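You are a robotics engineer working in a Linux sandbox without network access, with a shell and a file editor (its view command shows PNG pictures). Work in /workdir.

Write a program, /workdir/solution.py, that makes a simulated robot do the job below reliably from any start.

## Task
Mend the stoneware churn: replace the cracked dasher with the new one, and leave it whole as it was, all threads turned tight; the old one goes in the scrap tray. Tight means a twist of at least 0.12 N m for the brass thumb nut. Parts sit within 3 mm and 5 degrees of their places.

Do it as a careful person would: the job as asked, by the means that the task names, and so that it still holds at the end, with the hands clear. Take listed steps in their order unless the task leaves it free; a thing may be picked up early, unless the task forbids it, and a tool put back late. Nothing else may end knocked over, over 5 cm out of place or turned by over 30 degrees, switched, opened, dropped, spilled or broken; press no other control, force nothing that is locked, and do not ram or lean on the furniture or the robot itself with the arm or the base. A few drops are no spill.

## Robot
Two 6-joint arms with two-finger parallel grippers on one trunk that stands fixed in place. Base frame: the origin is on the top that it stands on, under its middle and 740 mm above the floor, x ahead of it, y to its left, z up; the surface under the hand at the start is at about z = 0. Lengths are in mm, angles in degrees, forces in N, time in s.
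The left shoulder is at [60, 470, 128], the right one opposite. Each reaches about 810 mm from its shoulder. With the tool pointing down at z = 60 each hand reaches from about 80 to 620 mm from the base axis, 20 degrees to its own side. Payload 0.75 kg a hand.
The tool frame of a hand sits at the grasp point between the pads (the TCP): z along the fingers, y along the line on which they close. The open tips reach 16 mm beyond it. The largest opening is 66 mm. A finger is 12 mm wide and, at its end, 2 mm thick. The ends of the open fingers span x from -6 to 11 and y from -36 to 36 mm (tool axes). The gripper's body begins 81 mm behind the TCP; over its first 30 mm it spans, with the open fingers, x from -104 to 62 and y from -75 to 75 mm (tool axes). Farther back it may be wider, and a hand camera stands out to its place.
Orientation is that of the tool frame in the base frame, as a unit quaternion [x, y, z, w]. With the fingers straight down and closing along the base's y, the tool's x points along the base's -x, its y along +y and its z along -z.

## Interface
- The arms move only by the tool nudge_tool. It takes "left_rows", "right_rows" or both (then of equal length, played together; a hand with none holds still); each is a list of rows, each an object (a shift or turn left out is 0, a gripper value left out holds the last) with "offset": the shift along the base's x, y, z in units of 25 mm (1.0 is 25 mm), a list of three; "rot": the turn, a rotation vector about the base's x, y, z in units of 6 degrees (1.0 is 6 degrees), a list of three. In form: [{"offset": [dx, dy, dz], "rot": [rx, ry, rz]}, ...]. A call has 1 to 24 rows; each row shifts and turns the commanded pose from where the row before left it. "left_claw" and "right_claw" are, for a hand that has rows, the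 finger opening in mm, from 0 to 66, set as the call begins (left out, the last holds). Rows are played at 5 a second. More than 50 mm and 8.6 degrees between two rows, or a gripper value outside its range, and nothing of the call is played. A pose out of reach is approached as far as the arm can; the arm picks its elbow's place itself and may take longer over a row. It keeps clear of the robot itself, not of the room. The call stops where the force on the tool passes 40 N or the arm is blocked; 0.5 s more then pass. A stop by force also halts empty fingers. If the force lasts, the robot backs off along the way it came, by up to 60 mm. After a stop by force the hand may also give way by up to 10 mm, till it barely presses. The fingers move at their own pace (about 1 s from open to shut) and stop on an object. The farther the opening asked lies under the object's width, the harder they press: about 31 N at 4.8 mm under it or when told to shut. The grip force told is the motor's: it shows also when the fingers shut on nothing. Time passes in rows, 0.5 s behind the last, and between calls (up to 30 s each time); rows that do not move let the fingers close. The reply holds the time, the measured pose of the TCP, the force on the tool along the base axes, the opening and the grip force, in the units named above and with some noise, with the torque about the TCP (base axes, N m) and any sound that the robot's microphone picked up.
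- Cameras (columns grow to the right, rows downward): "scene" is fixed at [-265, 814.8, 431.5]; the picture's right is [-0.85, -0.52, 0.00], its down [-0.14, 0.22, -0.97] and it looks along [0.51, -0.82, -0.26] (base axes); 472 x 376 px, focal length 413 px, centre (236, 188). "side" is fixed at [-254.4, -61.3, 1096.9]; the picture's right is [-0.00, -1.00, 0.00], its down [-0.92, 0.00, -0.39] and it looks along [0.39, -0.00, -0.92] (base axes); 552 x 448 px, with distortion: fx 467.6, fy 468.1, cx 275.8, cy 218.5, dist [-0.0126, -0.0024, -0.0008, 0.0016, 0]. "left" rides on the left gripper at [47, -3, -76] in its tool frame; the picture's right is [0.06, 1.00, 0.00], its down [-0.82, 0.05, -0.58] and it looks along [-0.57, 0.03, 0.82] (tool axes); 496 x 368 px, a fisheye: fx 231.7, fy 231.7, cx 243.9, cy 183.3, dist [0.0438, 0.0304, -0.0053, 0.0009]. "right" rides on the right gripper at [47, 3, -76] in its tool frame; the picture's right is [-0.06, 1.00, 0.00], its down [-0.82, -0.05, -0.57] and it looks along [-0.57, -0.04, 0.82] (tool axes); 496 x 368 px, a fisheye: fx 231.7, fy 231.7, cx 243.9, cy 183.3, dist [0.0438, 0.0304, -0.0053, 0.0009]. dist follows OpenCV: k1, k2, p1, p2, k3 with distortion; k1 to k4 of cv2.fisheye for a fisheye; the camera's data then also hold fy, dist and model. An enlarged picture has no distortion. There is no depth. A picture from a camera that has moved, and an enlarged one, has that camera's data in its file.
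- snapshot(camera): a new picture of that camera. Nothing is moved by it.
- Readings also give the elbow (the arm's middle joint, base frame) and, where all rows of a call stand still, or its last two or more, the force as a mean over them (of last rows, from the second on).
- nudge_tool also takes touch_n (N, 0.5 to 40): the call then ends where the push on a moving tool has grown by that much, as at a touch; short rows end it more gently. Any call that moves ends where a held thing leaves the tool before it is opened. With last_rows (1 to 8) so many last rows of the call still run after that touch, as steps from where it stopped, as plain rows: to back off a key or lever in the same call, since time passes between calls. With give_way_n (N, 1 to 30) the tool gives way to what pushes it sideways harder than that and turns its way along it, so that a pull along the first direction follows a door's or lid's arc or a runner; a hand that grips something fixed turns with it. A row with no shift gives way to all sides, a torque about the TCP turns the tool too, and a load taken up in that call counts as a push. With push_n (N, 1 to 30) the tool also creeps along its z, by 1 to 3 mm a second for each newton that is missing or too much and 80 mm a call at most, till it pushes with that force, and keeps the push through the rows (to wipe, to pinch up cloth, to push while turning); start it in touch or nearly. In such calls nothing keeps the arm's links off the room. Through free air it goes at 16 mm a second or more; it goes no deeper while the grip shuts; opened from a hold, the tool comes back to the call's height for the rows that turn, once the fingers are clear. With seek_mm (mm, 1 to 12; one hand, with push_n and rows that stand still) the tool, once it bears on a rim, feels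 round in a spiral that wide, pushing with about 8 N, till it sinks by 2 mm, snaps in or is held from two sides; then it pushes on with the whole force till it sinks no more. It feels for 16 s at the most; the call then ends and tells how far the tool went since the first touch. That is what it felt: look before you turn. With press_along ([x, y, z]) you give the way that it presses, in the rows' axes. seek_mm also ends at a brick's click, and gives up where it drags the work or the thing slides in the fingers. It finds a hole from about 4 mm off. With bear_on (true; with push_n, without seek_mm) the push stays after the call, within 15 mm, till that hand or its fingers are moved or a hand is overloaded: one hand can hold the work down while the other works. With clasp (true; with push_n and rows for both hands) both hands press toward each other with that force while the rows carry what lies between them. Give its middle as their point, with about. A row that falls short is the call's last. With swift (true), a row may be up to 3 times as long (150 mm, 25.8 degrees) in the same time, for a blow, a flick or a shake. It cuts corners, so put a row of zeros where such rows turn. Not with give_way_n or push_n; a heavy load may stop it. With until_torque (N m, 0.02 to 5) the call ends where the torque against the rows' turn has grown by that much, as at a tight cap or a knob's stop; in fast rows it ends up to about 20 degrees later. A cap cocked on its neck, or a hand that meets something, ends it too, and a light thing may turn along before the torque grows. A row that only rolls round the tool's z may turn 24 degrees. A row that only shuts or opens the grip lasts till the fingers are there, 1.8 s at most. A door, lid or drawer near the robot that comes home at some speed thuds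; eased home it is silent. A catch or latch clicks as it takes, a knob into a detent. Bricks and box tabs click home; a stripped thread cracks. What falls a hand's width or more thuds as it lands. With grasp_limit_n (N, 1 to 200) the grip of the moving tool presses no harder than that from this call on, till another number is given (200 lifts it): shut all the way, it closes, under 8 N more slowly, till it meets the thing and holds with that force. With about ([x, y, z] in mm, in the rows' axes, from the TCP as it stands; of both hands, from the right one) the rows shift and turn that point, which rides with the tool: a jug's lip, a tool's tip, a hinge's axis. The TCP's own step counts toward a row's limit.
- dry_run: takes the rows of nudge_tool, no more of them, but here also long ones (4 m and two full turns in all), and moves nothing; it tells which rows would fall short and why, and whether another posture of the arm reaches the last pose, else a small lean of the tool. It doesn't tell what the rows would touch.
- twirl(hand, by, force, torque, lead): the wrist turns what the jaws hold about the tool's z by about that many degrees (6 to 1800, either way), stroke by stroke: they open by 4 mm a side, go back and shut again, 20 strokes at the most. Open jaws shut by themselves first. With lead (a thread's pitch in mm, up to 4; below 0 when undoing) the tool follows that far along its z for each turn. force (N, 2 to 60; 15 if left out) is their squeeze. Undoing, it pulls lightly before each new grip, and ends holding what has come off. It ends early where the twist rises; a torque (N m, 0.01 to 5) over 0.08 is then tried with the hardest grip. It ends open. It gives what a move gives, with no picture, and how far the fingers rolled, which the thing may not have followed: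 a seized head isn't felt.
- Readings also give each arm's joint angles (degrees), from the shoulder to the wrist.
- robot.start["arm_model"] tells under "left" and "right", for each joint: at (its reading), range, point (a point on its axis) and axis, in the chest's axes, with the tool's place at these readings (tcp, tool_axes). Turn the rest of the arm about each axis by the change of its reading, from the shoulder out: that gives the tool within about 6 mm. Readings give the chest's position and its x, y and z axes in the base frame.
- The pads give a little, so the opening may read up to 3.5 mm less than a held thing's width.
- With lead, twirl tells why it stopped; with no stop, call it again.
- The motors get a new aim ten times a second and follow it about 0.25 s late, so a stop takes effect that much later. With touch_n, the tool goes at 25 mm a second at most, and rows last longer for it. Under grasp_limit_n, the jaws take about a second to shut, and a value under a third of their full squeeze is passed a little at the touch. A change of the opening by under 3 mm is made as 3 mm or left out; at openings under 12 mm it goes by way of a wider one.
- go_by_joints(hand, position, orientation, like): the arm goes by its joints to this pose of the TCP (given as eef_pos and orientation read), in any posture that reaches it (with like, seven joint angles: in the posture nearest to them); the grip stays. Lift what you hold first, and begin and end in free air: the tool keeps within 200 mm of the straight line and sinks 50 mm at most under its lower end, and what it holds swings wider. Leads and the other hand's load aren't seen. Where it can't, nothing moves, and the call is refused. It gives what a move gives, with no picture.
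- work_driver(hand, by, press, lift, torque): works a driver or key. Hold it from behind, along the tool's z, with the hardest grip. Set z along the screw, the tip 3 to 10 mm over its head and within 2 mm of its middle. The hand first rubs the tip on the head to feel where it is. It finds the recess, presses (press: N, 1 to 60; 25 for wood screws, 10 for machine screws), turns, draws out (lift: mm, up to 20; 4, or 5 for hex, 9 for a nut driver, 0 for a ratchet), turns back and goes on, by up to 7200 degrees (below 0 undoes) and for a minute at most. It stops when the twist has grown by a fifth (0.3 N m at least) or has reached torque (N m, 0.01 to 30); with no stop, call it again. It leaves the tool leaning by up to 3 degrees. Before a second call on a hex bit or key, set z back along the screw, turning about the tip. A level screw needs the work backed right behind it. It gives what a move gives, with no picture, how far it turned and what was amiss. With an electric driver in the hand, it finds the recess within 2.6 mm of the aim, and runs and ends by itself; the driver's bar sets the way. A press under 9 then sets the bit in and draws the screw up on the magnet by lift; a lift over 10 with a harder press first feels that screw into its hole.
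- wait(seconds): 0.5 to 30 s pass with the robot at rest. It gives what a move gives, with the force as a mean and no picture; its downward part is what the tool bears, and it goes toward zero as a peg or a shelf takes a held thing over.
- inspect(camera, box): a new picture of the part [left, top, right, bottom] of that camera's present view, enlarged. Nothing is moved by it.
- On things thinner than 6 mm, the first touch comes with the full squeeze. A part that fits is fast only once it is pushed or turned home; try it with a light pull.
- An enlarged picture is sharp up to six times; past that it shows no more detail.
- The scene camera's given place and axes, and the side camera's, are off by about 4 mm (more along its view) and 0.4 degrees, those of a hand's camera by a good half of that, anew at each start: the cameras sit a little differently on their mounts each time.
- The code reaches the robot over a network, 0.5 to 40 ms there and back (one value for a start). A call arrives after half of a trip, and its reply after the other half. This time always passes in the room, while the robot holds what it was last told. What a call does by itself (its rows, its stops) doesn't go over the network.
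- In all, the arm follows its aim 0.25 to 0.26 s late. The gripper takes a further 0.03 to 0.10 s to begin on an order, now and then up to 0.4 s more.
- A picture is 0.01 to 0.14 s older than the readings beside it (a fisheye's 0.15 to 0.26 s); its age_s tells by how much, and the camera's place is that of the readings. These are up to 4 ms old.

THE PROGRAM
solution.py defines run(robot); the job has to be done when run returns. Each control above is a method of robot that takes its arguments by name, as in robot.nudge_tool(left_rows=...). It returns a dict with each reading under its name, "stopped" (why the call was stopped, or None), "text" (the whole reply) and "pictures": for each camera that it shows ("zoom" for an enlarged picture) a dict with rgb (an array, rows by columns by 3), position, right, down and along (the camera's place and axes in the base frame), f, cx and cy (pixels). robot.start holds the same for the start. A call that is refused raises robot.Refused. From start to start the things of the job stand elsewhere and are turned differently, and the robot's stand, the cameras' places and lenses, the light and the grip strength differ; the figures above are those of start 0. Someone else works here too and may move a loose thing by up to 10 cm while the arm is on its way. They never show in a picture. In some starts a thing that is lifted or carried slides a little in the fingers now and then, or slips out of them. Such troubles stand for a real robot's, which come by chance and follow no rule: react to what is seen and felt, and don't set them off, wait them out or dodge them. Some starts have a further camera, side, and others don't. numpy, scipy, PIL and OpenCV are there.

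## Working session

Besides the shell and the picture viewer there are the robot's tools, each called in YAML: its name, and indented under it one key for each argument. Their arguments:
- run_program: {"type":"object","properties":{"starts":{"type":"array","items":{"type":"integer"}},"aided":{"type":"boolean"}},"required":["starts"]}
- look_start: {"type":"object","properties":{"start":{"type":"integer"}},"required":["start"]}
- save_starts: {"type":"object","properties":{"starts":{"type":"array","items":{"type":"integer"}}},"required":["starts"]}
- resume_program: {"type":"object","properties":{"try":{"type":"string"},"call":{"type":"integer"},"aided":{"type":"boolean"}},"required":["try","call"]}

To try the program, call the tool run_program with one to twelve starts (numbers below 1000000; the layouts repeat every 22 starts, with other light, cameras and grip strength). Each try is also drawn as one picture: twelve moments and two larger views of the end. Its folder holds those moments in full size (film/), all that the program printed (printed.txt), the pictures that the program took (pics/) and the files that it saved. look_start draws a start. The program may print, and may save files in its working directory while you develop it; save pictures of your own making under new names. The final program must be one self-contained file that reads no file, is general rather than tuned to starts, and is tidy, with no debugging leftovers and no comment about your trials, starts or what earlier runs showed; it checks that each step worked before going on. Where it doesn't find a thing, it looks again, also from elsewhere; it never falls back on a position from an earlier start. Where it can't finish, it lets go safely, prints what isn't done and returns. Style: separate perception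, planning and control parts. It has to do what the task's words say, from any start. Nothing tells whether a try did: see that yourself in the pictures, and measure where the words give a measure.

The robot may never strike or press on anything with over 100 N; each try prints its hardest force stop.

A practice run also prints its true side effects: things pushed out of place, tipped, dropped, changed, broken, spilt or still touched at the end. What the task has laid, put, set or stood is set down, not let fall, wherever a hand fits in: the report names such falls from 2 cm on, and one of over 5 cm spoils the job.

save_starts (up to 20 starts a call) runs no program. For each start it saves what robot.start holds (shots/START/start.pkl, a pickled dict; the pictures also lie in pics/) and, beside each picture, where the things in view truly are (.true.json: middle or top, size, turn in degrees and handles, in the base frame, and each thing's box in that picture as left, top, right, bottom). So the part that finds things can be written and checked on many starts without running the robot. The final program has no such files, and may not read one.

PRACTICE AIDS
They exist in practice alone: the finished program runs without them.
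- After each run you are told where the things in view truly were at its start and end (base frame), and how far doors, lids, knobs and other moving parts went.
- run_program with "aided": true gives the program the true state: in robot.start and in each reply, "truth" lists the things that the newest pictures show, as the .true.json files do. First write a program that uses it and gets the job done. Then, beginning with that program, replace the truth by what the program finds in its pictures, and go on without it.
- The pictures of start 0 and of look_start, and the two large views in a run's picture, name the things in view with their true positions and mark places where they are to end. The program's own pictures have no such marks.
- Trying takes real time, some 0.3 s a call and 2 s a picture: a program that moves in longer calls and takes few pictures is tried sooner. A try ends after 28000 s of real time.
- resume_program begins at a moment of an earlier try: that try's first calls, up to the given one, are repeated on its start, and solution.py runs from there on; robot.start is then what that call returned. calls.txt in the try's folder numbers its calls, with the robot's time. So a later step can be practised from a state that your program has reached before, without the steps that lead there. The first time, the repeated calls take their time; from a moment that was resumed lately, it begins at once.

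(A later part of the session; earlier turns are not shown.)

```bash
cd /workdir/dev; cat src/50_plan.py; cat x_trials.py dbg.py st.py ../tools/l.py
```

```text
# ============================================================================
# Planning
# ============================================================================

FLIP = np.diag([1.0, -1.0, -1.0])


def hand_axes(heading, lean=0.0):
    """The axes of a tool with its camera towards the heading, leaning its back that way by the given angle."""
    return turn((0, 0, heading)) @ turn((0, lean, 0)) @ FLIP


def polar(link, T):
    """A tool pose as seen from the shoulder: bearing, radius, height, the roll and two leans."""
    span = T[:3, 3] - link.shoulder
    swing = bearing(span)
    angles = Rotation.from_matrix(turn((0, 0, -swing - 180)) @ T[:3, :3] @ FLIP).as_euler("ZYX", degrees=True)
    return np.r_[swing, norm(span[:2]), T[2, 3], angles]


def from_polar(link, p):
    axes = turn((0, 0, p[0] + 180)) @ Rotation.from_euler("ZYX", p[3:], degrees=True).as_matrix() @ FLIP
    return frame(np.r_[link.shoulder[:2] + ring(p[1], 1, p[0])[0], p[2]], axes)


def between(A, B, share):
    return frame(A[:3, 3] + share * (B[:3, 3] - A[:3, 3]), turn(share * turn_of(B[:3, :3] @ A[:3, :3].T)) @ A[:3, :3])


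def line(A, B, step=25.0, swing=6.0):
    count = int(max(norm(B[:3, 3] - A[:3, 3]) / step, norm(turn_of(B[:3, :3] @ A[:3, :3].T)) / swing)) + 1
    return [between(A, B, (k + 1) / count) for k in range(count)]


def arc(link, A, B, step=30.0, swing=7.0):
    """Poses from A to B that swing round the shoulder and keep the wrist within its range."""
    a, b = polar(link, A), polar(link, B)
    d = b - a
    length = norm([np.radians(d[0]) * max(a[1], b[1]), d[1], d[2]])
    count = int(max(length / step, (abs(d[0] + d[3]) + norm(d[4:])) / swing)) + 1
    return [from_polar(link, a + d * (k + 1) / count) for k in range(count)]


def backed(T, distance):
    """A tool pose drawn back along the fingers."""
    return T @ frame((0, 0, -distance))


def hand_points(opening):
    """Points on the body of the hand, and on its fingers."""
    palm = [(x, y, z) for x in np.linspace(-104, 66, 8) for y in np.linspace(-75, 75, 7) for z in (-78, -160)
            if abs(y) < 60 or -60 < x < 45]
    wrist = np.vstack([at_height(ring(45, 8), z) for z in (-200, -245)])
    depths = np.arange(-44, 17, 5)
    blades = [(x * np.interp(z, (-45, 16), (24, 6)), side * (opening / 2 + np.interp(z, (-45, -20, 16), (45, 18, 3))), z)
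              for x, side, z in product((-1, 1), (-1, 1), depths)]
    return np.vstack([palm, wrist, [(70, -20, -66), (70, 20, -66)]]), np.array(blades)


class Planner:
    """Chooses hands, grasps, places, viewpoints and routes."""
    LEANS = (0, 10, 20, 30)
    ROOM = 12.0

    def __init__(self, scene):
        self.scene, self.links = scene, scene.world.links

    def inward(self, hand, T):
        """The heading from a place to the shoulder."""
        return bearing(self.links[hand].shoulder - T[:3, 3])

    def nearest_hand(self, T):
        return min(HANDS, key=lambda hand: norm((self.links[hand].shoulder - T[:3, 3])[:2]))

    def station(self, hand, swing=5.0, radius=270.0, lean=0.0, height=330.0):
        """A pose above all things, swung towards the middle by an angle."""
        link = self.links[hand]
        return from_polar(link, [-swing * np.sign(link.shoulder[1]), radius, height, 0, lean, 0])

    def overlook(self, hand, T, shift=0.0):
        """A pose above all things, from which the surroundings of a place show clear of the fingers."""
        link = self.links[hand]
        swing, distance = polar(link, T)[:2]
        radius = np.clip(distance - 30, 220, 430)
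        lean = np.clip((distance - radius - 30) / 8, -10, 25)
        return from_polar(link, [swing + np.degrees(shift / radius), radius, 310, 0, lean, 0])

    def obstacles(self, without=()):
        scene = self.scene
        return sum((KINDS[name].shape.placed(scene.pose(name)) for name in scene.names()
                    if scene.carrier(name) not in HANDS and not {name, scene.carrier(name)} & set(without)), ROBOT.solids)

    def clearance(self, hand, poses, opening):
        """How near the hand, with what it holds, comes to anything at these poses."""
        points, held = np.vstack(hand_points(opening)), self.scene.held(hand)
        if held:
            points = np.vstack([points, apply(self.scene.riding[held][1], KINDS[held].shape.edges[::3, :3])])
        solids = self.obstacles()
        return min(depth_outside(apply(T, points), solids).min() for T in poses)

    def judge(self, hand, name, place, support):
        """A function that tells how awkward a tool pose is for taking or leaving a part at a place."""
        kind, link = KINDS[name], self.links[hand]
        body, blades = hand_points(kind.opening)
        things, others = self.obstacles([name]), self.obstacles([name, support])
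        lift = max(kind.entry + 14 - place[2, 3], 0) if support == "churn" else 50

        def room(points, solids):
            return depth_outside(points, solids).min()

        def cost(T):
            strain = max(link.strain(T), link.strain(raised(T, lift)))
            if strain == np.inf:
                return strain
            back, tips = apply(T, body), apply(T, blades)
            free = min(room(back, things), room(tips, others), back[:, 2].min())
            close = min(room(tips, things), tips[:, 2].min())
            return strain + 10 / free + (close < 0.5) if free > 6 and close > -2.5 else np.inf
        return cost

    def grasps(self, hand, name, place, support, lean):
        """The workable grasps of a part at a place, leaning so far from its axis, each with its cost, the best first."""
        tilt, towards = tilt_of(place), bearing(place[:3, 2])
        if tilt > 10:
            options = [(0.3, hand_axes(towards, tilt - lean)), (0, hand_axes(towards + 180, lean - tilt))]
        elif name == "crank":
            options = [(extra, hand_axes(yaw_of(place) + turned, lean)) for extra, turned in ((0, 180), (0.6, 160), (0.6, 200), (1.2, 0))]
        else:
            options = [(0, hand_axes(self.inward(hand, place) + turned, lean)) for turned in range(-120, 121, 20)]
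        cost = self.judge(hand, name, place, support)
        poses = [(extra, KINDS[name].grasp(place, axes)) for extra, axes in options]
        return ranked((cost(T) + extra + lean / 15, T) for extra, T in poses)

    def placings(self, hand, name, offset, place, support):
        """The workable tool poses that bring a held part to a place, each with its cost, the best first.

        On the churn, a part that is put on as it was saves turning the crank afterwards.
        """
        extras = dict.fromkeys(range(0, 360, 15), 0)
        if support == "churn":
            extras = {"lid": {0: 0}, "crank": {0: 0, 180: 0.8},
                      "new dasher": {yaw: 0.7 * bool(yaw % 180) for yaw in extras}}.get(name, extras)
        cost = self.judge(hand, name, place, support)
        poses = [(extra, place @ upright(yaw=yaw) @ inv(offset)) for yaw, extra in extras.items()]
        return ranked((cost(T) + extra, T) for extra, T in poses)

    def transfer(self, name, source, target, hands=HANDS):
        """The best way to carry a part between two places, each a pose and a support: cost, hand and grasp."""
        options = []
        for hand in hands:
            for lean in self.LEANS:
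                if min(options, default=[np.inf], key=first)[0] < lean / 15:
                    break
                for cost, T in self.grasps(hand, name, *source, lean)[:None if name in ("lid", "crank") else 1]:
                    options += [(cost + more, hand, T) for more, _ in
                                self.placings(hand, name, inv(T) @ source[0], *target)[:1]]
        return min(options, default=None, key=first)

    def free_spots(self, name, margin):
        """Places on the bare table with room for a part, and that room."""
        room = np.minimum(self.scene.room, self.scene.free_room([name]))[::4, ::4] - KINDS[name].radius
        return GRID[::4, ::4][room > margin], room[room > margin]

    def parking(self, name, hand):
        """Where to keep a part for a while: handy, but out of the way. Room is left for larger parts to come."""
        taken = []
        larger = [other for other in ("lid", "crank") if name in ("nut", "crank") and self.scene.carrier(other) == "churn"]
        for part in [other for other in larger if other != name] + [name]:
            spots, room = self.free_spots(part, 10)
            for spot, radius in taken:
                room = np.minimum(room, norm(spots - spot) - radius - KINDS[part].radius)
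            own, other = (norm(spots - self.links[h].shoulder[:2]) for h in sorted(HANDS, key=lambda h: h != hand))
            costs = (np.abs(own - 300) + np.maximum(680 - other, 0) + 0.5 * np.maximum(150 - spots[:, 0], 0)
                     + 4 * np.maximum(65 - room, 0) + 0.4 * norm(spots - self.scene.pose("churn")[:2, 3]))
            for k in costs.argsort()[:60]:
                place = upright(*spots[k], 0, self.inward(hand, upright(*spots[k])) + 180)
                if room[k] > 10 and any(cost < 1.2 for cost, _ in self.grasps(hand, part, place, None, 0)):
                    taken.append((spots[k], KINDS[part].radius))
                    break
            else:
                raise Trouble(f"there is no room on the table for the {part}")
        return place

    def delivery(self, name, target):
        """The best way to bring a part, wherever it is, to a place: cost, hand and grasp; or None."""
        hand = self.scene.carrier(name)
        if hand not in HANDS:
            return self.transfer(name, (self.scene.pose(name), hand), target)
        return next(((cost, hand, None) for cost, _ in self.placings(hand, name, self.scene.riding[name][1], *target)), None)

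    def relay(self, name, target):
        """A place on the table from which a part can go on to its target: cost, hand, grasp and that place; or None."""
        spots, room = self.free_spots(name, 12)
        farther = np.max([norm(spots - link.shoulder[:2]) for link in self.links.values()], 0)
        options = []
        for k in (farther + 3 * np.maximum(35 - room, 0) + np.maximum(160 - norm(spots), 0)).argsort()[:12]:
            stop = (upright(*spots[k]), None)
            there, on = self.delivery(name, stop), self.transfer(name, stop, target, [self.nearest_hand(target[0])])
            if there and on:
                options.append((there[0] + on[0] + 15 / room[k], *there[1:], stop))
        return min(options, default=None, key=first)

    def next_leg(self, name, target):
        """The hand, the grasp and the place for the next leg of a part's way."""
        way = self.delivery(name, target)
        if way is None or way[0] > 2.5:
            relay = self.relay(name, target)
            if relay and (way is None or relay[0] + 0.5 < way[0]):
                return relay[1:]
        if way is None:
            raise Trouble(f"no hand can bring the {name} to its place")
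        return way[1], way[2], target

    def viewpoint(self, sight, name, base):
        """Near a pose of the hand, the one from which a thing shows best."""
        hand, options = sight.hand, []
        for roll, back, side, up in product((0, -45, 45, -90, 90), (0, 50, 110), (0, -170, 170), (0, 40)):
            T = base @ upright(yaw=roll)
            ahead = unit(T[:3, 0] * (1, 1, 0))
            shift = back * ahead + side * np.cross(UP, ahead) + up * UP
            options.append((norm(shift) / 700 + abs(roll) / 600, frame(shift) @ T))
        best = (0, base)
        for cost, T in ranked(options):
            if cost - 0.75 >= best[0]:
                break
            if self.links[hand].strain(T) < np.inf and self.clearance(hand, [T], sight.opening) > self.ROOM - 2:
                seen = self.scene.showing(sight._replace(reading=self.scene.world.reading_at(hand, T)), name)[1]
                best = min(best, (cost - min(seen, 0.75) + 0.3 * (seen < 0.45), T), key=first)
        return best[1]

    def route(self, hand, start, goal, opening):
        """Poses from start to goal that keep clear of everything, as low and short as can be."""
        link = self.links[hand]

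        def lifted(T, height, radius):
            p = polar(link, T)
            p[1:3] = min(p[1], radius), max(p[2], height)
            while p[1] > 250 and link.stretch(from_polar(link, p)) > 0.97:
                p[1] -= 10
            return from_polar(link, p)

        needed = min(self.ROOM + 8, self.clearance(hand, [start, goal], opening) - 3)
        reach = max(0.98, link.stretch(start), link.stretch(goal)) + 0.003
        top, best = max(start[2, 3], goal[2, 3]), (-np.inf, None)
        for rise, radius in product((None, 0, 40, 80, 130, 200, 280), (999, 330, 250)):
            stops = [start, goal] if rise is None else [start, lifted(start, top + rise, radius), lifted(goal, top + rise, radius), goal]
            poses = [T for A, B in zip(stops, stops[1:]) if norm(log6(inv(A) @ B)) > 1 for T in arc(link, A, B)] or [goal]
            room = self.clearance(hand, poses, opening) if max(map(link.stretch, poses)) < reach else -np.inf
            if room >= needed:
                return poses
            best = max(best, (room, poses), key=first)
        if best[0] < min(3, needed - 3):
            raise Trouble("there is no clear way for the hand")
        return best[1]


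def first(option):
    return option[0]


def ranked(options):
    return sorted((option for option in options if option[0] < np.inf), key=first)
# ---- experiment: repeated insertions with made-up errors ----
_fit_on=Job.fit_on;DONE=set()
def trials(self,arm,name):
    scene, kind = self.scene, KINDS[name]
    entry, hover = kind.entry - kind.seat, ROD_TOP + 14 - kind.seat
    rest = self.rest(name)
    goal0 = self.placing(arm, name, self.seat_pose(name), "churn")
    turned = upright(yaw=yaw_of(inv(self.seat_pose(name)) @ goal0 @ scene.riding[name][1]))
    def aim():
        offset = scene.riding[name][1]
        return nearest_turn(self.seat_pose(name) @ turned, goal0 @ offset, kind.period) @ inv(offset)
    r={'new dasher':1.0,'lid':2.5,'crank':1.0,'nut':1.4}[name]
    for k,e in enumerate(ring(r,5 if name!='lid' else 2,10)):
        if k%3==0:
            self.regard(arm, "churn", raised(goal0, hover + 10))
            if name in self.BELOW:scene.measure(arm.sight(self.BELOW[name]), self.BELOW[name])
        arm.travel(raised(aim(), hover))
        before=scene.riding[name][1];self.gauge(arm, name)
        log('X slip',log6(inv(before)@scene.riding[name][1]))
        scene.observe(arm.sight(), "churn")
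        goal=frame((*e,0))@aim()
        if name=='crank':goal=goal@upright(yaw=(2,-2,0)[k%3])
        stroke = Stroke(arm, -UP, scene.riding[name][1][:3, 3])
        stroke.run(raised(goal, entry + 4), 5)
        stroke.line_up(goal, 0.4 if name in ("crank", "nut") else 0.7)
        n0=TAPE.n
        ok=stroke.work_in(raised(goal, max(entry - {'lid':31}.get(name,19), rest + 2)), 3, 4 if name == "crank" else 0)
        log('X trial',name,e,ok,'calls',n0,TAPE.n,TAPE.n-n0,'gap %.1f'%(stroke.gap(goal)-rest))
        arm.relax();up=Stroke(arm,UP)
        up.run(raised(goal,hover),5,10,12)
def fit_on(self,arm,name):
    if name not in DONE:
        DONE.add(name);trials(self,arm,name)
    return _fit_on(self,arm,name)
Job.fit_on=fit_on
# ---- development logging ----
import pickle,traceback,functools,sys,time
WALL=open('wall.txt','w')
np.set_printoptions(precision=1,suppress=True,linewidth=250)
LOG=open('log.txt','w');DEPTH=[0];TRUTH={}
TN={'churn':'stoneware churn','tray':'scrap tray','new dasher':'new dasher','old dasher':'cracked dasher','lid':'wooden churn lid','crank':'red churn crank','nut':'brass thumb nut','leaflet':'leaflet'}
def log(*a): print(TAPE.n,'%.1f %.1f'%(time.time()%1e5,time.process_time()),a[0],file=WALL,flush=True);print('%4d'%TAPE.n,' '*DEPTH[0],*a,file=LOG,flush=True)
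def fm(x):
    if isinstance(x,np.ndarray) and x.shape==(4,4):return '<%s|%.0f t%.1f>'%(x[:3,3],yaw_of(x),min(tilt_of(x),180-tilt_of(x)))
    if isinstance(x,Arm):return x.hand
    if callable(x):return getattr(x,'__name__','step')
    if isinstance(x,Sight):return 'sight'
    if isinstance(x,(list,tuple)):return '('+','.join(fm(y) for y in x[:4])+')'
    if isinstance(x,float):return '%.2f'%x
    return str(x)
def tru(name):
    t=TRUTH.get(TN.get(name))
    return '' if not t else 'TRUE(%d) %s z%s yaw %s tilt %s'%(t['n'],t['centre'][:2],t['foot_top_z'],t['yaw'],t['tilt'])
def traced(cls,name):
    f=getattr(cls,name)
    @functools.wraps(f)
    def g(s,*a,**k):
        log('>',name,*[fm(x) for x in a]);DEPTH[0]+=1
        try:r=f(s,*a,**k)
        except Exception as e:
            DEPTH[0]-=1;log('!',name,repr(e));raise
        DEPTH[0]-=1
        if r is not None:log('<',name,fm(r))
        return r
    setattr(cls,name,g)
for n in list(vars(Job)):
    if not n.startswith('_') and callable(vars(Job)[n]) and not isinstance(vars(Job)[n],staticmethod) and n not in('use','churn_arm','spot','check','gauge','gauge_held','seat_pose','over_nut','arrived','rest','placing','target','feel','turn_nut'):traced(Job,n)
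_note=Arm.note
def note(s,reply):
    _note(s,reply)
    for t in reply.get('truth') or []:
        if 'centre' in t:TRUTH[t['name']]={**t,'n':TAPE.n}
Arm.note=note
_play=Arm.play
def play(s,rows,claw=None,**o):
    r=_play(s,rows,claw,**o);fr=sys._getframe(1);chain=[]
    while fr and len(chain)<3:
        if fr.f_code.co_name not in('follow','move','g'):chain.append(fr.f_code.co_name)
        fr=fr.f_back
    MSG[:]=['.',s.hand[0],chain[0],fm(s.pose),'F',np.round(s.force).astype(int),'Tz %.2f'%s.torque[2],'op %.1f'%s.opening,s.reply['stopped'] or '']
    if chain[0]!='step' or not r:log(*MSG)
    return r
MSG=[]
Arm.play=play
_step=Stroke.step
def step(st,goal,length,lean=.7):
    if lean==.7:GOAL[0]=goal
    _step(st,goal,length,lean);log('.',MSG[1],'s%.1f'%length,MSG[3],MSG[5],'gap %.1f %s lag %.1f push %.0f'%(st.gap(goal),st.miss(GOAL[0])[:2],st.lag,st.push),'' if lean==.7 else 'aim %s'%(GOAL[0]-goal)[:2,3])
GOAL=[None]
Stroke.step=step
def draw(view,items,blockers=(),sc=2):
    im=cv2.resize(view.rgb,None,fx=sc,fy=sc,interpolation=cv2.INTER_CUBIC)
    for shape,T in items:
        P,tg,w,_=view.visible(shape,T,blockers)
        if not len(P):continue
        uv,n=view.project(T,P,tg);off,st=view.edges_near(uv,n,2)
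        for q,o,s in zip(uv,off,st):
            cv2.circle(im,tuple(np.round(((q+.5)*sc-.5)*8).astype(int)),12,(0,255,255) if abs(o)<1 and s>5 else (255,0,255),-1,cv2.LINE_AA,3)
    return im
FITS=[]
_fit=View.fit
def fit(s,*a,**k):
    r=_fit(s,*a,**k);FITS.append(r);return r
View.fit=fit
def watched(name):
    f=getattr(Scene,name)
    def g(s,sight,thing,*a):
        del FITS[:];old=s.pose(thing) if thing in s.names() else None
        r=f(s,sight,thing,*a);b=FITS[-1] if name=='observe' else max(FITS,key=lambda x:x.match,default=Fit(0,0,0,0))
        known=thing in s.names()
        log('#',name,thing,r,'m %.2f s %.2f'%(b.match,b.seen),fm(s.pose(thing)) if known else '','d %s'%log6(inv(old)@s.pose(thing)) if old is not None else '','off '+fm(s.riding[thing][1]) if name=='measure' else '',tru(thing))
        if known and os.environ.get('DRAW'):
            im=draw(sight.view,[(s.shape(thing),s.relative(sight,thing))],s.blockers(sight,thing));cv2.putText(im,'%d %s %s %.2f'%(TAPE.n,name,thing,b.match),(5,28),0,1,(255,255,0),2)
            cv2.imwrite('f%04d_%s_%s.jpg'%(TAPE.n,name,thing.replace(' ','')),im[:,:,::-1])
        return r
    setattr(Scene,name,g)
for n in('observe','measure','find','find_on_churn'):watched(n)
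_run0=run
def run(robot):
    try:_run0(robot)
    except Exception:
        log(traceback.format_exc());print(traceback.format_exc().strip().split('\n')[-1][-200:])
# state(run, n): the scene after call n of a run (replayed with its own code, cached), loaded into the present core; sight(run, n)
import os,subprocess,pickle,rp
from data import *
from ba2 import draw
from tape_lib import _unpack
def state(run,n):
    p=f'/tmp/state_{run}_{n}.pkl'
    if not os.path.exists(p):
        subprocess.run(['python','/workdir/dev/rp.py',run,str(n)],stdout=subprocess.DEVNULL);os.rename('/tmp/state.pkl',p)
    sc,pl=rp.restore(run,p);sc.riding.pop('stud',None);return sc,pl
_T={}
def sight(run,n,sc=None):
    t=_T.get(run) or _T.setdefault(run,read_tape(f'/workdir/runs/{run}/tape.pkl'));h=t[n][1]['camera']
    r=next(t[k][2] for k in range(n,-1,-1) if h+'_eef_pos' in t[k][2])
    s=Sight(h,frame(r[h+'_eef_pos'],Rotation.from_quat(r[h+'_orientation']).as_matrix()),r[h+'_opening'],View(list(_unpack(t[n][2])['pictures'].values())[0]))
    if sc:sc.readings[h]=s.reading
    return s
def fm(x):return '<%s|%.0f t%.1f>'%(x[:3,3],yaw_of(x),min(tilt_of(x),180-tilt_of(x)))
_S={}
def tape(run):return _T.get(run) or _T.setdefault(run,read_tape(f'/workdir/runs/{run}/tape.pkl'))
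def after(run,n):
    "the scene once call n has been digested"
    import core,copy
    S=_S.get(run) or _S.setdefault(run,pickle.load(open(f'/workdir/dev/states/{run}.pkl','rb')));d=copy.deepcopy(S[n])
    w=core.World(tape(run)[0][2]);vars(w).update(d['world']);sc=core.Scene(w);vars(sc).update(d['scene']);vars(sc).update(S['maps']);return sc
def truth(run,n):
    out={}
    for k in range(n+1):
        for t in tape(run)[k][2].get('truth') or []:out[t['name']]=t
    return out
#!/usr/bin/env python
# l.py RUN from to [filter-regex] : compact log view
import sys,re,glob
run=glob.glob('/workdir/runs/'+sys.argv[1]+'*')[0];a=int(sys.argv[2]) if sys.argv[2:] else 0;b=int(sys.argv[3]) if sys.argv[3:] else 9999;f=sys.argv[4] if sys.argv[4:] else '.'
for l in open(run+'/log.txt'):
    m=re.match(r' *(\d+) ',l)
    if not m or not a<=int(m[1])<=b or not re.search(f,l):continue
    l=re.sub(r' +',' ',l.strip()).replace('[ ','[').replace(' ]',']').replace('-0. ','0 ').replace('. ',' ').replace('.]',']').replace(' True','').replace('.0,',',').replace('.0]',']')
    if not sys.argv[5:]:l=re.sub(r'TRUE.*','',l)
    print(l[:230])
```

```bash
cd /workdir; ls runs | tail -12; ls dev/states; grep -n "X trial\|X slip" runs/024_start27/log.txt | cut -c1-160; grep -n "X trial" runs/024_start24/log.txt | cut -c1-160
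```

```text
019_start2
019_start4
020_start2
020_start4
021_start15
021_start5
022_start31
022_start37
023_start23
023_start26
024_start24
024_start27
021_start15.pkl
021_start5.pkl
022_start31.pkl
022_start37.pkl
023_start23.pkl
023_start26.pkl
024_start24.pkl
024_start27.pkl
278: 200    X slip [-0.1  0.  -0.1  0.   0.  -0. ]
295: 216    X trial new dasher [1.  0.2] True calls 206 216 10 gap 102.3
304: 224    X slip [  0.6   0.2  -0.1   0.3  -0.3 -14.6]
316: 235    X trial new dasher [0.1 1. ] True calls 226 235 9 gap 104.4
325: 243    X slip [ 0.3 -0.5 -0.1 -0.3 -0.2 -0. ]
334: 251    X trial new dasher [-0.9  0.4] True calls 245 251 6 gap 105.5
347: 261    X slip [ 0.4 -0.9  0.1 -0.7 -0.3 -0. ]
365: 278    X trial new dasher [-0.7 -0.7] True calls 266 278 12 gap 103.8
374: 286    X slip [ 2.8 -1.1  0.  -0.8 -2.1 -0.2]
391: 302    X trial new dasher [ 0.5 -0.9] True calls 289 302 13 gap 103.6
508: 397    X slip [-0. -0. -0.  0.  0. -0.]
524: 412    X trial lid [2.5 0.4] True calls 399 412 13 gap 22.2
536: 423    X slip [ 0.4  0.5  0.1  1.  -0.9 -0. ]
603: 489    X trial lid [-2.5 -0.4] True calls 426 489 63 gap 17.5
674: 547     X slip [-0.  -0.   0.2 -0.1  0.  -0.1]
699: 571     X trial crank [1.  0.2] True calls 551 571 20 gap 2.5
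708: 579     X slip [ 0.8 -0.1  0.8 -0.7 -6.  -0.5]
728: 598     X trial crank [0.1 1. ] True calls 589 598 9 gap 0.9
737: 606     X slip [ 0.8  0.1  0.2  1.  -5.6 -0.3]
747: 615     X trial crank [-0.9  0.4] True calls 613 615 2 gap 0.1
762: 625     X slip [ 0.1 -0.1 -0.2 -0.5 -0.   0.1]
782: 644     X trial crank [-0.7 -0.7] True calls 633 644 11 gap 2.4
789: 650     X slip [-0.   0.  -0.   0.2  0.2 -0. ]
799: 659     X trial crank [ 0.5 -0.9] True calls 655 659 4 gap 2.7
903: 748     X slip [-0.   0.   0.   0.1  0.2  0. ]
909: 753     X trial nut [1.4 0.2] True calls 750 753 3 gap 3.0
914: 757     X slip [-0.1 -0.  -0.1 -0.1  0.1  0. ]
929: 771     X trial nut [0.2 1.4] True calls 765 771 6 gap 2.2
935: 776     X slip [ 0.1  0.1  0.1  0.4 -0.  -0. ]
952: 792     X trial nut [-1.3  0.6] True calls 782 792 10 gap 2.6
962: 799     X slip [-1.  -0.1  0.3 -0.3  4.8 -0. ]
983: 819     X trial nut [-1. -1.] True calls 806 819 13 gap 3.2
988: 823     X slip [-0.1 -0.   0.1 -0.3  0.2  0. ]
998: 832     X trial nut [ 0.7 -1.2] True calls 831 832 1 gap 2.0
284: 205    X trial new dasher [1.  0.2] True calls 200 205 5 gap 102.4
312: 231    X trial new dasher [0.1 1. ] True calls 221 231 10 gap 100.8
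332: 249    X trial new dasher [-0.9  0.4] True calls 245 249 4 gap 104.9
363: 276    X trial new dasher [-0.7 -0.7] True calls 266 276 10 gap 104.8
388: 299    X trial new dasher [ 0.5 -0.9] True calls 287 299 12 gap 104.8
555: 440    X trial lid [2.5 0.4] False calls 393 440 47 gap 39.8
580: 463    X trial lid [-2.5 -0.4] True calls 449 463 14 gap 21.3
```

```bash
cd /workdir; python tools/l.py 024_start27 385 546 | cut -c1-150
```

```text
385  l relax <[259.7 249.4 36.4]|132 t9.9> F [0 1 0] Tz -0.01 op 43.9
385 > lift left lid
386  l s4.0 <[258.5 251.1 37.2]|132 t8.9> [0 1 -7] gap 44.2 [1.2 -1.7] lag 3.2 push -2
387  l s4.0 <[258.8 250.8 38.5]|132 t8.7> [1 -2 -10] gap 42.9 [1 -1.4] lag 5.9 push 1
388  l s4.0 <[258.5 249.9 42.1]|132 t9.0> [-1 -2 -9] gap 39.3 [1.3 -0.6] lag 6.3 push 0
389  l s22.0 <[259.2 250.4 62.7]|133 t9.1> [1 0 -9] gap 38.7 [0.5 -1.1] lag 0.0 push -0
390  l s22.0 <[258.5 249.6 85]|132 t9.6> [-1 -2 -9] gap 16.4 [1.2 -0.3] lag 0.0 push 0
391  l pause <[258.7 249.5 86]|132 t9.6> F [1 -1 -9] Tz -0.01 op 43.9
392 # measure lid m 0.99 s 0.65 <[258.5 249.5 49.6]|-92 t0.3> d [0 0 -0.1 0.1 -0.2 -0] off <[6.2 -0.2 35.9]|-135 t9.7> 
392 > regard left churn <[253.6 7.6 213.4]|113 t9.7>
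393  l travel <[97.2 -59.2 207.8]|113 t9.3> F [-1 17 -8] Tz -0.05 op 43.9
394 # observe churn m 0.90 s 0.49 <[254.4 7.9 -0.1]|-112 t0.2> d [0 -0.1 0 0 0 -0] 
394 < regard sight
395 # measure new dasher m 0.81 s 0.89 <[253.6 7.7 29.9]|68 t0.1> d [-0.3 0.1 -0.1 0 0 -0.5] off <[0.5 -0.6 30]|180 t0.1> 
396  l travel <[252.2 7.1 198.1]|113 t9.1> F [7 -17 4] Tz 0.03 op 43.9
397 # measure lid m 0.94 s 0.65 <[251.9 7.5 161.6]|-111 t0.6> d [0 0 0 0 0 -0] off <[6.3 -0.1 35.9]|-135 t9.7> 
397 X slip [0 0 0 0 0 -0]
398 # observe churn False m 0.00 s 0.00 <[254.4 7.9 -0.1]|-112 t0.2> d [0 0 0 0 0 0] 
399  l s4.2 <[255.7 7.7 193.7]|113 t9.5> [6 -16 3] gap 0.3 [-0.3 -0.1] lag 0.0 push -2
400  l s3.0 <[255.5 7.8 188.4]|113 t9.4> [6 -17 2] gap 30.0 [0.1 -0.2] lag 0.0 push -3
401  l s3.0 <[255.9 7.5 183.5]|113 t9.6> [6 -16 2] gap 25.1 [-0.3 0.2] lag 0.0 push -4
402  l s3.0 <[255.3 7.6 178.9]|113 t9.5> [6 -16 2] gap 20.5 [0.3 0.1] lag 0.0 push -3
403  l s3.0 <[255.8 8 174]|114 t9.6> [8 -15 2] gap 15.6 [-0.2 -0.2] lag 0.0 push -3
404  l s3.0 <[254.6 7.8 168.4]|113 t9.6> [6 -15 0] gap 10.0 [1.3 0.1] lag 0.0 push -5
405  l s3.0 <[255.9 8.7 164.7]|113 t9.8> [6 -15 2] gap 6.3 [-0.4 -0.8] lag 0.0 push -4
406  l s3.0 <[255.9 8.4 164.5]|113 t10.2> [5 -12 6] gap 6.1 [-0.3 -0.3] lag 2.8 push 1
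407  l s3.0 <[255.8 8.5 164.5]|113 t10.5> [6 -11 7] gap 6.1 [-0.3 -0.2] lag 5.8 push 2
408  l s-1.2 <[256.7 8.5 164.8]|113 t10.7> [-2 5 -6] gap 6.4 [-1.4 -0.1] lag 0.0 push -11 aim [-2.4 0]
409  l s0.8 <[254 9.6 164.1]|113 t10.1> [4 -8 1] gap 5.7 [1.8 -1.3] lag 0.1 push -5 aim [2.2 -1]
410  l s0.8 <[256 7.2 163.9]|113 t11.0> [3 -6 3] gap 5.5 [-0.6 1.4] lag 0.7 push -2 aim [-1.6 1.9]
411  l s0.8 <[254.8 9.9 161.3]|113 t10.2> [1 -4 -6] gap 2.9 [0.5 -1.9] lag 0.0 push -11 aim [0.7 -2.5]
412  l s2.4 <[255.2 8.5 158.6]|113 t10.3> [-4 8 -2] gap 0.2 [0.2 -0.3] lag 0.0 push -7
412 X trial lid [2.5 0.4] calls 399 412 13 gap 22.2
413  l relax <[254.9 9.1 158.4]|113 t10.0> F [-2 6 -4] Tz -0.01 op 43.9
414  l s5.0 <[255 9.7 162.7]|113 t9.8> [-4 8 -6] gap 40.7 [0.9 -1.7] lag 0.7 push -3
415  l s5.0 <[255.2 7.8 169]|113 t10.0> [-4 8 -6] gap 34.4 [0.7 0.1] lag 0.0 push -3
416  l s5.0 <[256.6 9.7 173.8]|113 t9.7> [-4 9 -7] gap 29.6 [-0.8 -1.8] lag 0.0 push -2
417  l s5.0 <[255.6 8.9 176.9]|113 t9.7> [-2 7 -6] gap 26.5 [0.2 -1] lag 1.9 push -2
418  l s5.0 <[255.8 8.5 181.7]|113 t9.8> [-3 8 -6] gap 21.7 [0.1 -0.6] lag 0.0 push -3
419  l s5.0 <[256.1 8.4 186.9]|113 t9.7> [-4 8 -6] gap 16.5 [-0.2 -0.5] lag 0.0 push -3
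420  l s5.0 <[255.8 8.4 190.4]|113 t9.9> [-4 7 -7] gap 13.1 [0.1 -0.4] lag 1.5 push -2
421  l s5.0 <[255.6 8.7 195.8]|113 t9.8> [-4 8 -7] gap 7.7 [0.3 -0.7] lag 0.0 push -2
422  l travel <[253 8.9 203.2]|113 t9.5> F [-3 10 -7] Tz -0.03 op 43.9
423 # measure lid m 0.94 s 0.65 <[253.2 8.6 166.8]|-112 t1.1> d [0.4 0.5 0.1 1 -0.9 -0] off <[5.7 -0.1 36]|-135 t8.3> 
423 X slip [0.4 0.5 0.1 1 -0.9 -0]
424 # observe churn False m 0.00 s 0.00 <[254.4 7.9 -0.1]|-112 t0.2> d [0 0 0 0 0 0] 
425  l s5.0 <[250.8 7.7 197.6]|113 t9.0> [0 0 2] gap 4.2 [0.4 -0.3] lag 0.0 push -3
426  l s3.7 <[250.7 7.1 192.7]|113 t8.8> [0 -1 3] gap -0.7 [0.5 0.1] lag 0.0 push -2
427  l s3.0 <[251.2 6.8 189]|113 t8.7> [2 -2 3] gap 30.6 [0 0.4] lag 0.0 push -3
428  l s3.0 <[251.1 7.1 182.2]|113 t8.6> [1 -2 2] gap 23.8 [0 0.1] lag 0.0 push -3
429  l s3.0 <[251.2 7.7 176.2]|113 t8.5> [3 -4 5] gap 17.9 [-0.1 -0.7] lag 0.0 push -1
430  l s3.0 <[251.6 6.9 176.3]|113 t9.1> [3 -6 14] gap 17.9 [-0.7 0.5] lag 3.0 push 9
431  l s0.8 <[251.5 6.6 176.2]|113 t9.2> [2 -6 13] gap 17.8 [-0.8 0.7] lag 3.8 push 7 aim [-2.4 0]
432  l s0.8 <[250.8 7.7 176]|113 t8.8> [0 2 5] gap 17.7 [0.1 -0.5] lag 4.4 push -0 aim [2.2 -1]
433  l s-1.2 <[252.4 5.7 176.3]|113 t9.6> [-4 10 -2] gap 17.9 [-1.9 1.7] lag 0.0 push -8 aim [-1.6 1.9]
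434  l s0.8 <[249.7 8.7 176.2]|113 t8.3> [-4 12 -6] gap 17.8 [1.3 -1.8] lag 0.7 push -11 aim [0.7 -2.5]
435  l s0.8 <[250.6 5.5 176.1]|113 t9.2> [2 -2 9] gap 17.7 [0.3 2] lag 1.4 push 4 aim [0.5 2.6]
436  l s0.8 <[250.7 6.3 175.8]|113 t8.9> [2 -7 8] gap 17.5 [0 0.9] lag 1.9 push 2 aim [-1.5 -2.2]
437  l s0.8 <[250.2 6.7 175.7]|113 t9.0> [7 -14 14] gap 17.4 [0.4 0.5] lag 2.6 push 9 aim [2.4 1.4]
438  l s0.8 <[251.3 7.1 175.8]|113 t9.2> [0 1 6] gap 17.5 [-1.1 -0.1] lag 3.5 push 0 aim [-2.8 -0.2]
439  l s0.8 <[250.9 7.5 175.7]|113 t9.0> [2 -4 7] gap 17.4 [-0.6 -0.5] lag 4.2 push 2 aim [2.7 -1]
440  l s-1.2 <[252.3 5.8 175.5]|113 t9.4> [-6 12 -3] gap 17.1 [-2.2 1.4] lag 0.0 push -9 aim [-2.1 2.1]
441  l s0.8 <[252.1 6.6 175.5]|113 t9.1> [1 -2 3] gap 17.1 [-1.8 0.4] lag 0.8 push -2 aim [1 -2.8]
442  l s0.8 <[252.4 5.2 175.6]|113 t9.5> [0 -2 11] gap 17.3 [-1.9 2.2] lag 1.7 push 6 aim [0.3 3]
443  l s0.8 <[252.2 6.7 175.5]|113 t9.1> [3 -12 10] gap 17.1 [-1.8 0.3] lag 2.4 push 4 aim [-1.6 -2.7]
444  l s0.8 <[251.5 7.6 175.6]|113 t8.9> [6 -14 14] gap 17.2 [-0.8 -0.5] lag 3.3 push 9 aim [2.6 1.8]
445  l s0.8 <[251.9 7.2 175.5]|113 t9.1> [1 -2 7] gap 17.1 [-1.5 -0.1] lag 4.0 push 1 aim [-3.2 -0.6]
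446  l s0.8 <[251.3 7.7 175.5]|113 t9.0> [7 -12 13] gap 17.2 [-0.6 -0.5] lag 4.8 push 8 aim [3.2 -0.9]
447  l s-1.2 <[253.1 5.8 175.7]|113 t9.7> [-4 8 -2] gap 17.3 [-2.8 1.7] lag 0.0 push -8 aim [-2.6 2.2]
448  l s0.8 <[251.1 8.8 174.9]|113 t8.6> [-2 8 -3] gap 16.5 [-0.3 -1.8] lag 0.0 push -9 aim [1.4 -3.1]
449  l s3.0 <[251.6 7.7 172.1]|113 t8.8> [2 0 4] gap 13.8 [-0.8 -0.6] lag 0.0 push -2
450  l s3.0 <[251.7 7.9 169.1]|113 t8.8> [1 -1 5] gap 10.7 [-0.7 -0.8] lag 0.0 push -0
451  l s3.0 <[252 7.6 165.4]|113 t8.9> [3 0 4] gap 7.0 [-0.9 -0.3] lag 0.0 push -1
452  l s3.0 <[252 7.2 163.8]|113 t9.0> [4 -5 13] gap 5.4 [-1 0.1] lag 1.4 push 8
453  l s0.8 <[252.4 6.8 163.5]|113 t9.2> [2 0 6] gap 5.1 [-1.7 0.6] lag 1.9 push 0 aim [-2.4 0]
454  l s0.8 <[252 7.5 163.3]|113 t9.0> [6 -9 11] gap 5.0 [-1.2 -0.3] lag 2.5 push 6 aim [2.2 -1]
455  l s0.8 <[252.4 6.5 163.4]|113 t9.5> [5 -5 16] gap 5.1 [-1.6 1.1] lag 3.5 push 11 aim [-1.6 1.9]
456  l s0.8 <[252 7.6 163.2]|113 t9.2> [6 -6 9] gap 4.8 [-1.2 -0.2] lag 4.0 push 4 aim [0.7 -2.5]
457  l s0.8 <[252.2 7.1 163.2]|113 t9.3> [3 2 12] gap 4.9 [-1.2 0.4] lag 4.9 push 7 aim [0.5 2.6]
458  l s-1.2 <[251.8 8.1 163.2]|113 t9.0> [-2 10 -4] gap 4.8 [-0.9 -0.9] lag 0.0 push -10 aim [-1.5 -2.2]
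459  l s0.8 <[252.1 7.2 163.1]|113 t9.1> [5 -4 15] gap 4.7 [-1.2 0.1] lag 0.7 push 9 aim [2.4 1.4]
460  l s0.8 <[252.5 6.8 163.2]|113 t9.3> [1 -1 11] gap 4.9 [-1.9 0.5] lag 1.6 push 6 aim [-2.8 -0.2]
461  l s0.8 <[251.8 7.8 163.1]|113 t9.1> [6 -9 12] gap 4.7 [-1 -0.5] lag 2.3 push 6 aim [2.7 -1]
462  l s0.8 <[252.5 7 163.2]|113 t9.6> [4 -3 18] gap 4.9 [-1.8 0.6] lag 3.2 push 12 aim [-2.1 2.1]
463  l s0.8 <[252 8.1 163.1]|113 t9.3> [4 -5 10] gap 4.7 [-1.2 -0.7] lag 3.9 push 5 aim [1 -2.8]
464  l s0.8 <[252.1 7.6 163.2]|113 t9.5> [2 4 13] gap 4.9 [-1.2 0] lag 4.8 push 8 aim [0.3 3]
465  l s-1.2 <[252.1 8.2 163.2]|113 t9.0> [-2 7 -3] gap 4.8 [-1.2 -0.9] lag 0.0 push -9 aim [-1.6 -2.7]
466  l s0.8 <[252.1 7.2 163.4]|113 t9.3> [5 -4 16] gap 5.1 [-1.2 0.3] lag 1.0 push 11 aim [2.6 1.8]
467  l s0.8 <[252.4 6.9 163.3]|113 t9.3> [4 -5 14] gap 4.9 [-1.8 0.5] lag 1.7 push 9 aim [-3.2 -0.6]
468  l s0.8 <[251.9 7.7 163.2]|113 t9.2> [7 -12 15] gap 4.8 [-1.1 -0.3] lag 2.4 push 9 aim [3.2 -0.9]
469  l s0.8 <[252.6 7 163.3]|113 t9.4> [1 1 12] gap 4.9 [-2 0.5] lag 3.3 push 6 aim [-2.6 2.2]
470  l s0.8 <[251.8 8.7 162.9]|113 t9.1> [7 -9 12] gap 4.6 [-1.1 -1.4] lag 3.7 push 6 aim [1.4 -3.1]
471  l s0.8 <[252.1 8 162.7]|113 t9.6> [4 0 17] gap 4.3 [-1.4 -0.4] lag 4.3 push 12 aim [0 3.5]
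472  l s-1.2 <[251.9 9.3 162.5]|113 t9.2> [-3 7 0] gap 4.1 [-1.4 -2.1] lag 0.0 push -6 aim [-1.5 -3.2]
473  l s3.0 <[252 7.9 162.6]|113 t9.4> [-4 16 4] gap 4.3 [-1.5 -0.5] lag 3.2 push -2
474  l s3.0 <[252.1 7.8 162.6]|113 t9.4> [-4 16 6] gap 4.3 [-1.6 -0.4] lag 6.2 push 1
475  l s-1.2 <[252.3 7.4 162.5]|113 t9.3> [-3 9 9] gap 4.1 [-2 -0.2] lag 0.0 push 4 aim [-2.4 0]
476  l s0.8 <[252.4 7.5 162.5]|113 t9.2> [1 1 10] gap 4.1 [-2 -0.3] lag 0.8 push 5 aim [2.2 -1]
477  l s0.8 <[252.8 7.3 162.5]|113 t9.5> [2 -1 19] gap 4.2 [-2.5 0.1] lag 1.7 push 13 aim [-1.6 1.9]
478  l s0.8 <[252.5 8.3 162.5]|113 t9.2> [3 -1 14] gap 4.1 [-1.7 -1] lag 2.4 push 8 aim [0.7 -2.5]
479  l s0.8 <[253.2 7.6 162.7]|113 t9.4> [2 4 17] gap 4.3 [-2.4 -0.1] lag 3.4 push 12 aim [0.5 2.6]
480  l s0.8 <[252.6 8.2 162.6]|113 t9.2> [3 1 14] gap 4.2 [-1.7 -0.8] lag 4.1 push 9 aim [-1.5 -2.2]
481  l s-1.2 <[252.5 8.1 162.8]|113 t8.9> [0 12 3] gap 4.4 [-1.5 -0.8] lag 0.0 push -2 aim [2.4 1.4]
482  l s0.8 <[252.5 7.6 162.5]|113 t9.1> [0 5 10] gap 4.2 [-1.8 -0.4] lag 0.6 push 5 aim [-2.8 -0.2]
483  l s0.8 <[252.2 8.5 162.3]|113 t8.8> [2 4 8] gap 4.0 [-1.4 -1.4] lag 1.2 push 3 aim [2.7 -1]
484  l s0.8 <[252.7 7.5 162.4]|113 t9.1> [2 5 18] gap 4.0 [-1.9 -0.2] lag 2.0 push 12 aim [-2.1 2.1]
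485  l s0.8 <[251.6 9.2 162.1]|113 t8.6> [6 -2 11] gap 3.8 [-0.6 -2.2] lag 2.6 push 6 aim [1 -2.8]
486  l s0.8 <[252.4 8.5 162.1]|113 t9.0> [3 4 21] gap 3.7 [-1.5 -1.2] lag 3.3 push 15 aim [0.3 3]
487  l s0.8 <[252.4 8.6 161.9]|113 t8.9> [5 -6 18] gap 3.6 [-1.7 -1.5] lag 4.0 push 12 aim [-1.6 -2.7]
488  l s0.8 <[252.2 8.4 161.9]|113 t9.0> [5 0 22] gap 3.6 [-1.5 -1.2] lag 4.8 push 17 aim [2.6 1.8]
489  l s-1.2 <[253.7 6.9 153.8]|113 t8.4> [-2 9 2] gap -4.5 [-3.2 -0.3] lag 0.0 push -3 aim [-3.2 -0.6]
489 X trial lid [-2.5 -0.4] calls 426 489 63 gap 17.5
490  l relax <[253.6 6.8 153.7]|112 t8.5> F [-2 3 -3] Tz 0.02 op 43.9
491  l s5.0 <[252.7 8.9 156.6]|113 t7.7> [-2 7 -7] gap 46.8 [-1.7 -2] lag 2.1 push -2
492  l s5.0 <[252.7 8.7 158.1]|113 t7.7> [-1 6 -7] gap 45.2 [-1.7 -1.8] lag 5.6 push -2
493  l s5.0 <[251.9 7.7 163.4]|113 t7.9> [-1 8 -8] gap 39.9 [-0.8 -0.8] lag 0.0 push -1
494  l s5.0 <[252 7.6 169]|113 t7.8> [0 10 -8] gap 34.3 [-1 -0.8] lag 0.0 push -1
495  l s5.0 <[251.6 7.6 171.4]|114 t7.6> [1 7 -8] gap 31.9 [-0.6 -0.8] lag 2.6 push -1
496  l s5.0 <[246.9 4.7 176.6]|113 t8.0> [-1 6 -7] gap 26.7 [4.1 2.2] lag 0.0 push -2
497  l s5.0 <[250.1 6.6 182.2]|113 t7.7> [-2 7 -7] gap 21.2 [0.9 0.3] lag 0.0 push -2
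498  l s5.0 <[249.9 7.5 185.7]|113 t7.6> [-1 5 -7] gap 17.6 [1.2 -0.6] lag 1.5 push -2
499  l s5.0 <[252.3 6.8 191.4]|113 t8.0> [-2 5 -7] gap 11.9 [-1.2 0] lag 0.0 push -2
499 > fit_on left lid
499 > regard left churn <[253.5 7.3 213.4]|113 t8.3>
500  l travel <[96.1 -59.1 212]|113 t8.2> F [-1 18 -10] Tz -0.03 op 43.9
501 # observe churn m 0.64 s 0.51 <[254.3 8.1 -0.1]|-112 t0.2> d [-0.1 -0.2 0 0 0 -0] 
501 < regard sight
502 # measure new dasher m 0.85 s 0.85 <[254.4 7.4 30]|73 t0.1> d [-0.1 -1.1 0.1 0.2 0.1 4.2] off <[0.5 0.5 30]|-176 t0.2> 
503  l travel <[254.4 6.7 199.9]|113 t7.8> F [7 -17 3] Tz 0.05 op 43.9
504 # measure lid m 0.98 s 0.66 <[254.9 6.1 165]|-112 t3.0> d [0.7 1.3 1.5 3.1 -1.9 -0] off <[4.1 0.3 34.7]|-135 t4.9> 
505 # observe churn False m 0.00 s 0.00 <[254.3 8.1 -0.1]|-112 t0.2> d [0 0 0 0 0 0] 
506  l s5.0 <[254 8.1 193.9]|113 t5.4> [-7 14 -8] gap 2.1 [1 -1.3] lag 0.0 push -14
507  l s2.0 <[255.4 6.4 188.9]|113 t5.3> [-2 4 -1] gap -2.9 [-0.3 0.4] lag 0.0 push -7
508  l s3.0 <[255.3 6.9 185.1]|113 t5.0> [1 -2 3] gap 30.3 [-0.2 -0.3] lag 0.0 push -2
509  l s3.0 <[255.2 6.3 181.4]|113 t5.3> [2 -2 3] gap 26.6 [0 0.4] lag 0.0 push -3
510  l s3.0 <[254.8 6.6 175]|113 t5.2> [2 -4 2] gap 20.2 [0.4 0.2] lag 0.0 push -4
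511  l s3.0 <[254.6 6.6 170.2]|113 t5.1> [1 -3 2] gap 15.4 [0.6 0.1] lag 0.0 push -4
512  l s3.0 <[254.9 6.6 165.9]|113 t5.1> [2 -3 2] gap 11.1 [0.2 0.1] lag 0.0 push -3
513  l s3.0 <[255.3 6.7 162.9]|113 t5.0> [2 -7 9] gap 8.1 [-0.2 -0.1] lag 0.0 push 2
514  l s3.0 <[255.9 6.9 159.6]|113 t5.2> [1 -3 2] gap 4.8 [-0.9 -0.2] lag 0.0 push -4
515  l s3.0 <[255.7 6.2 156.9]|113 t5.3> [1 -3 2] gap 2.1 [-0.6 0.5] lag 0.0 push -4
516  l s2.0 <[254.4 7.1 154.3]|113 t5.0> [1 -2 2] gap -0.5 [0.9 -0.5] lag 0.0 push -4
517  l s8.1 <[255 6.4 147.9]|113 t5.3> [0 -2 4] gap 7.1 [0.1 0.3] lag 1.7 push -3
518  l s5.0 <[255.3 7.2 142.5]|113 t5.3> [0 -2 3] gap 1.7 [-0.1 -0.4] lag 0.0 push -4
519  l s2.0 <[254.7 6.4 140.8]|113 t5.3> [1 0 3] gap -0.1 [0.6 0.4] lag 0.3 push -4
520  l s3.0 <[254.9 6.7 135.4]|113 t5.4> [1 -3 3] gap 4.5 [0.2 0.2] lag 0.0 push -4
521  l s3.0 <[255 6.8 134.2]|113 t5.5> [1 -5 14] gap 3.3 [0 0.1] lag 1.8 push 7
521 > let_go left lid
522  l relax <[255.1 6.8 134.3]|113 t5.5> F [0 0 0] Tz 0.04 op 43.9
523  l let_go <[252.6 12.3 191.4]|113 t5.1> F [-1 0 -5] Tz 0.02 op 64.0
524 # observe churn m 0.87 s 0.72 <[255.3 8.1 -0.1]|-112 t0.1> d [-0.4 1 0 0 0 -0.1] 
525 # measure lid m 0.91 s 0.91 <[254.8 7.7 100.1]|-112 t0.2> d [0.1 -0.9 0.1 -0.3 -0.2 0] off <[0.3 -0.2 100.1]|0 t0.3> 
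525 < attempt
525 > attempt turn_crank_home crank
525 > turn_crank_home
525 > bring crank churn
525 > take_hold left crank <[80 167.1 20]|94 t0.0>
526  l travel <[81.4 166.5 90.1]|94 t0.2> F [0 0 5] Tz -0.04 op 50.2
527 # observe crank m 0.89 s 1.00 <[79.9 169 -0]|-86 t0.0> d [0.1 0 0 0 0 0] 
528  l s25.0 <[77.9 166.4 65.6]|93 t0.6> [0 -1 5] gap 45.6 [2.1 0.6] lag 0.0 push -1
529  l s25.0 <[80.4 168.1 39.7]|94 t0.4> [0 -2 5] gap 19.7 [-0.4 -1.1] lag 0.0 push -1
530  l pause <[80.5 168.2 39.1]|94 t0.4> F [1 0 5] Tz 0.00 op 50.2
531 # observe crank m 0.90 s 1.00 <[79.9 169 -0]|-86 t0.0> d [0 0 0 0 0 0] 
532  l s11.4 <[79.4 167.4 29]|94 t0.3> [0 0 5] gap 9.0 [0.7 -0.4] lag 1.4 push -0
533  l s5.4 <[79.8 166.2 22.7]|94 t0.0> [1 -2 6] gap 2.7 [0.2 0.8] lag 0.0 push 0
534  l s2.2 <[80 166.9 20]|94 t0.2> [-1 -1 4] gap 0.0 [0 0.1] lag 0.0 push -1
535  l relax <[80.2 167 19.9]|94 t0.1> F [-1 2 0] Tz 0.01 op 33.7
535 > lift left crank
536  l s4.0 <[80.1 169.1 20.5]|94 t0.6> [0 -2 -7] gap 44.4 [0.1 -2.1] lag 3.4 push -2
537  l s4.0 <[80.3 168.1 23.9]|94 t0.2> [0 0 -7] gap 41.0 [-0.1 -1.1] lag 4.0 push -2
538  l s4.0 <[79.6 166.4 26.9]|94 t0.1> [1 -1 -7] gap 38.0 [0.6 0.6] lag 5.0 push -2
539  l s22.0 <[80 167.4 49.4]|94 t0.2> [0 -1 -6] gap 35.5 [0.2 -0.4] lag 0.0 push -3
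540  l s21.3 <[80.4 167.7 70.2]|94 t0.2> [0 -1 -7] gap 14.7 [-0.3 -0.7] lag 0.0 push -2
541  l pause <[80.5 167.6 70.7]|94 t0.2> F [0 -1 -6] Tz 0.03 op 33.7
542 # measure crank m 0.92 s 0.87 <[80.3 169.8 51.2]|-86 t0.2> d [-0.2 0.1 0.3 -0.1 0 0] off <[2.2 0 19.6]|180 t0.1> 
542 > regard left churn <[255.1 5.4 196.5]|72 t0.1>
543  l travel <[94.7 60.4 195.5]|72 t0.7> F [-2 10 -6] Tz 0.02 op 33.7
544 # observe churn m 0.89 s 0.77 <[255.3 8.2 -0.1]|-112 t0.2> d [-0.1 -0.2 0 0 0 -0] 
544 < regard sight
545 # measure new dasher m 0.89 s 0.79 <[255.2 7.6 30.2]|72 t0.1> d [0 0.3 0.3 -0.1 0 -0.4] off <[0.5 0.2 30.3]|-176 t0.2> 
546  l travel <[255.5 7.5 183.2]|72 t0.6> F [-8 16 -7] Tz 0.05 op 33.7
```

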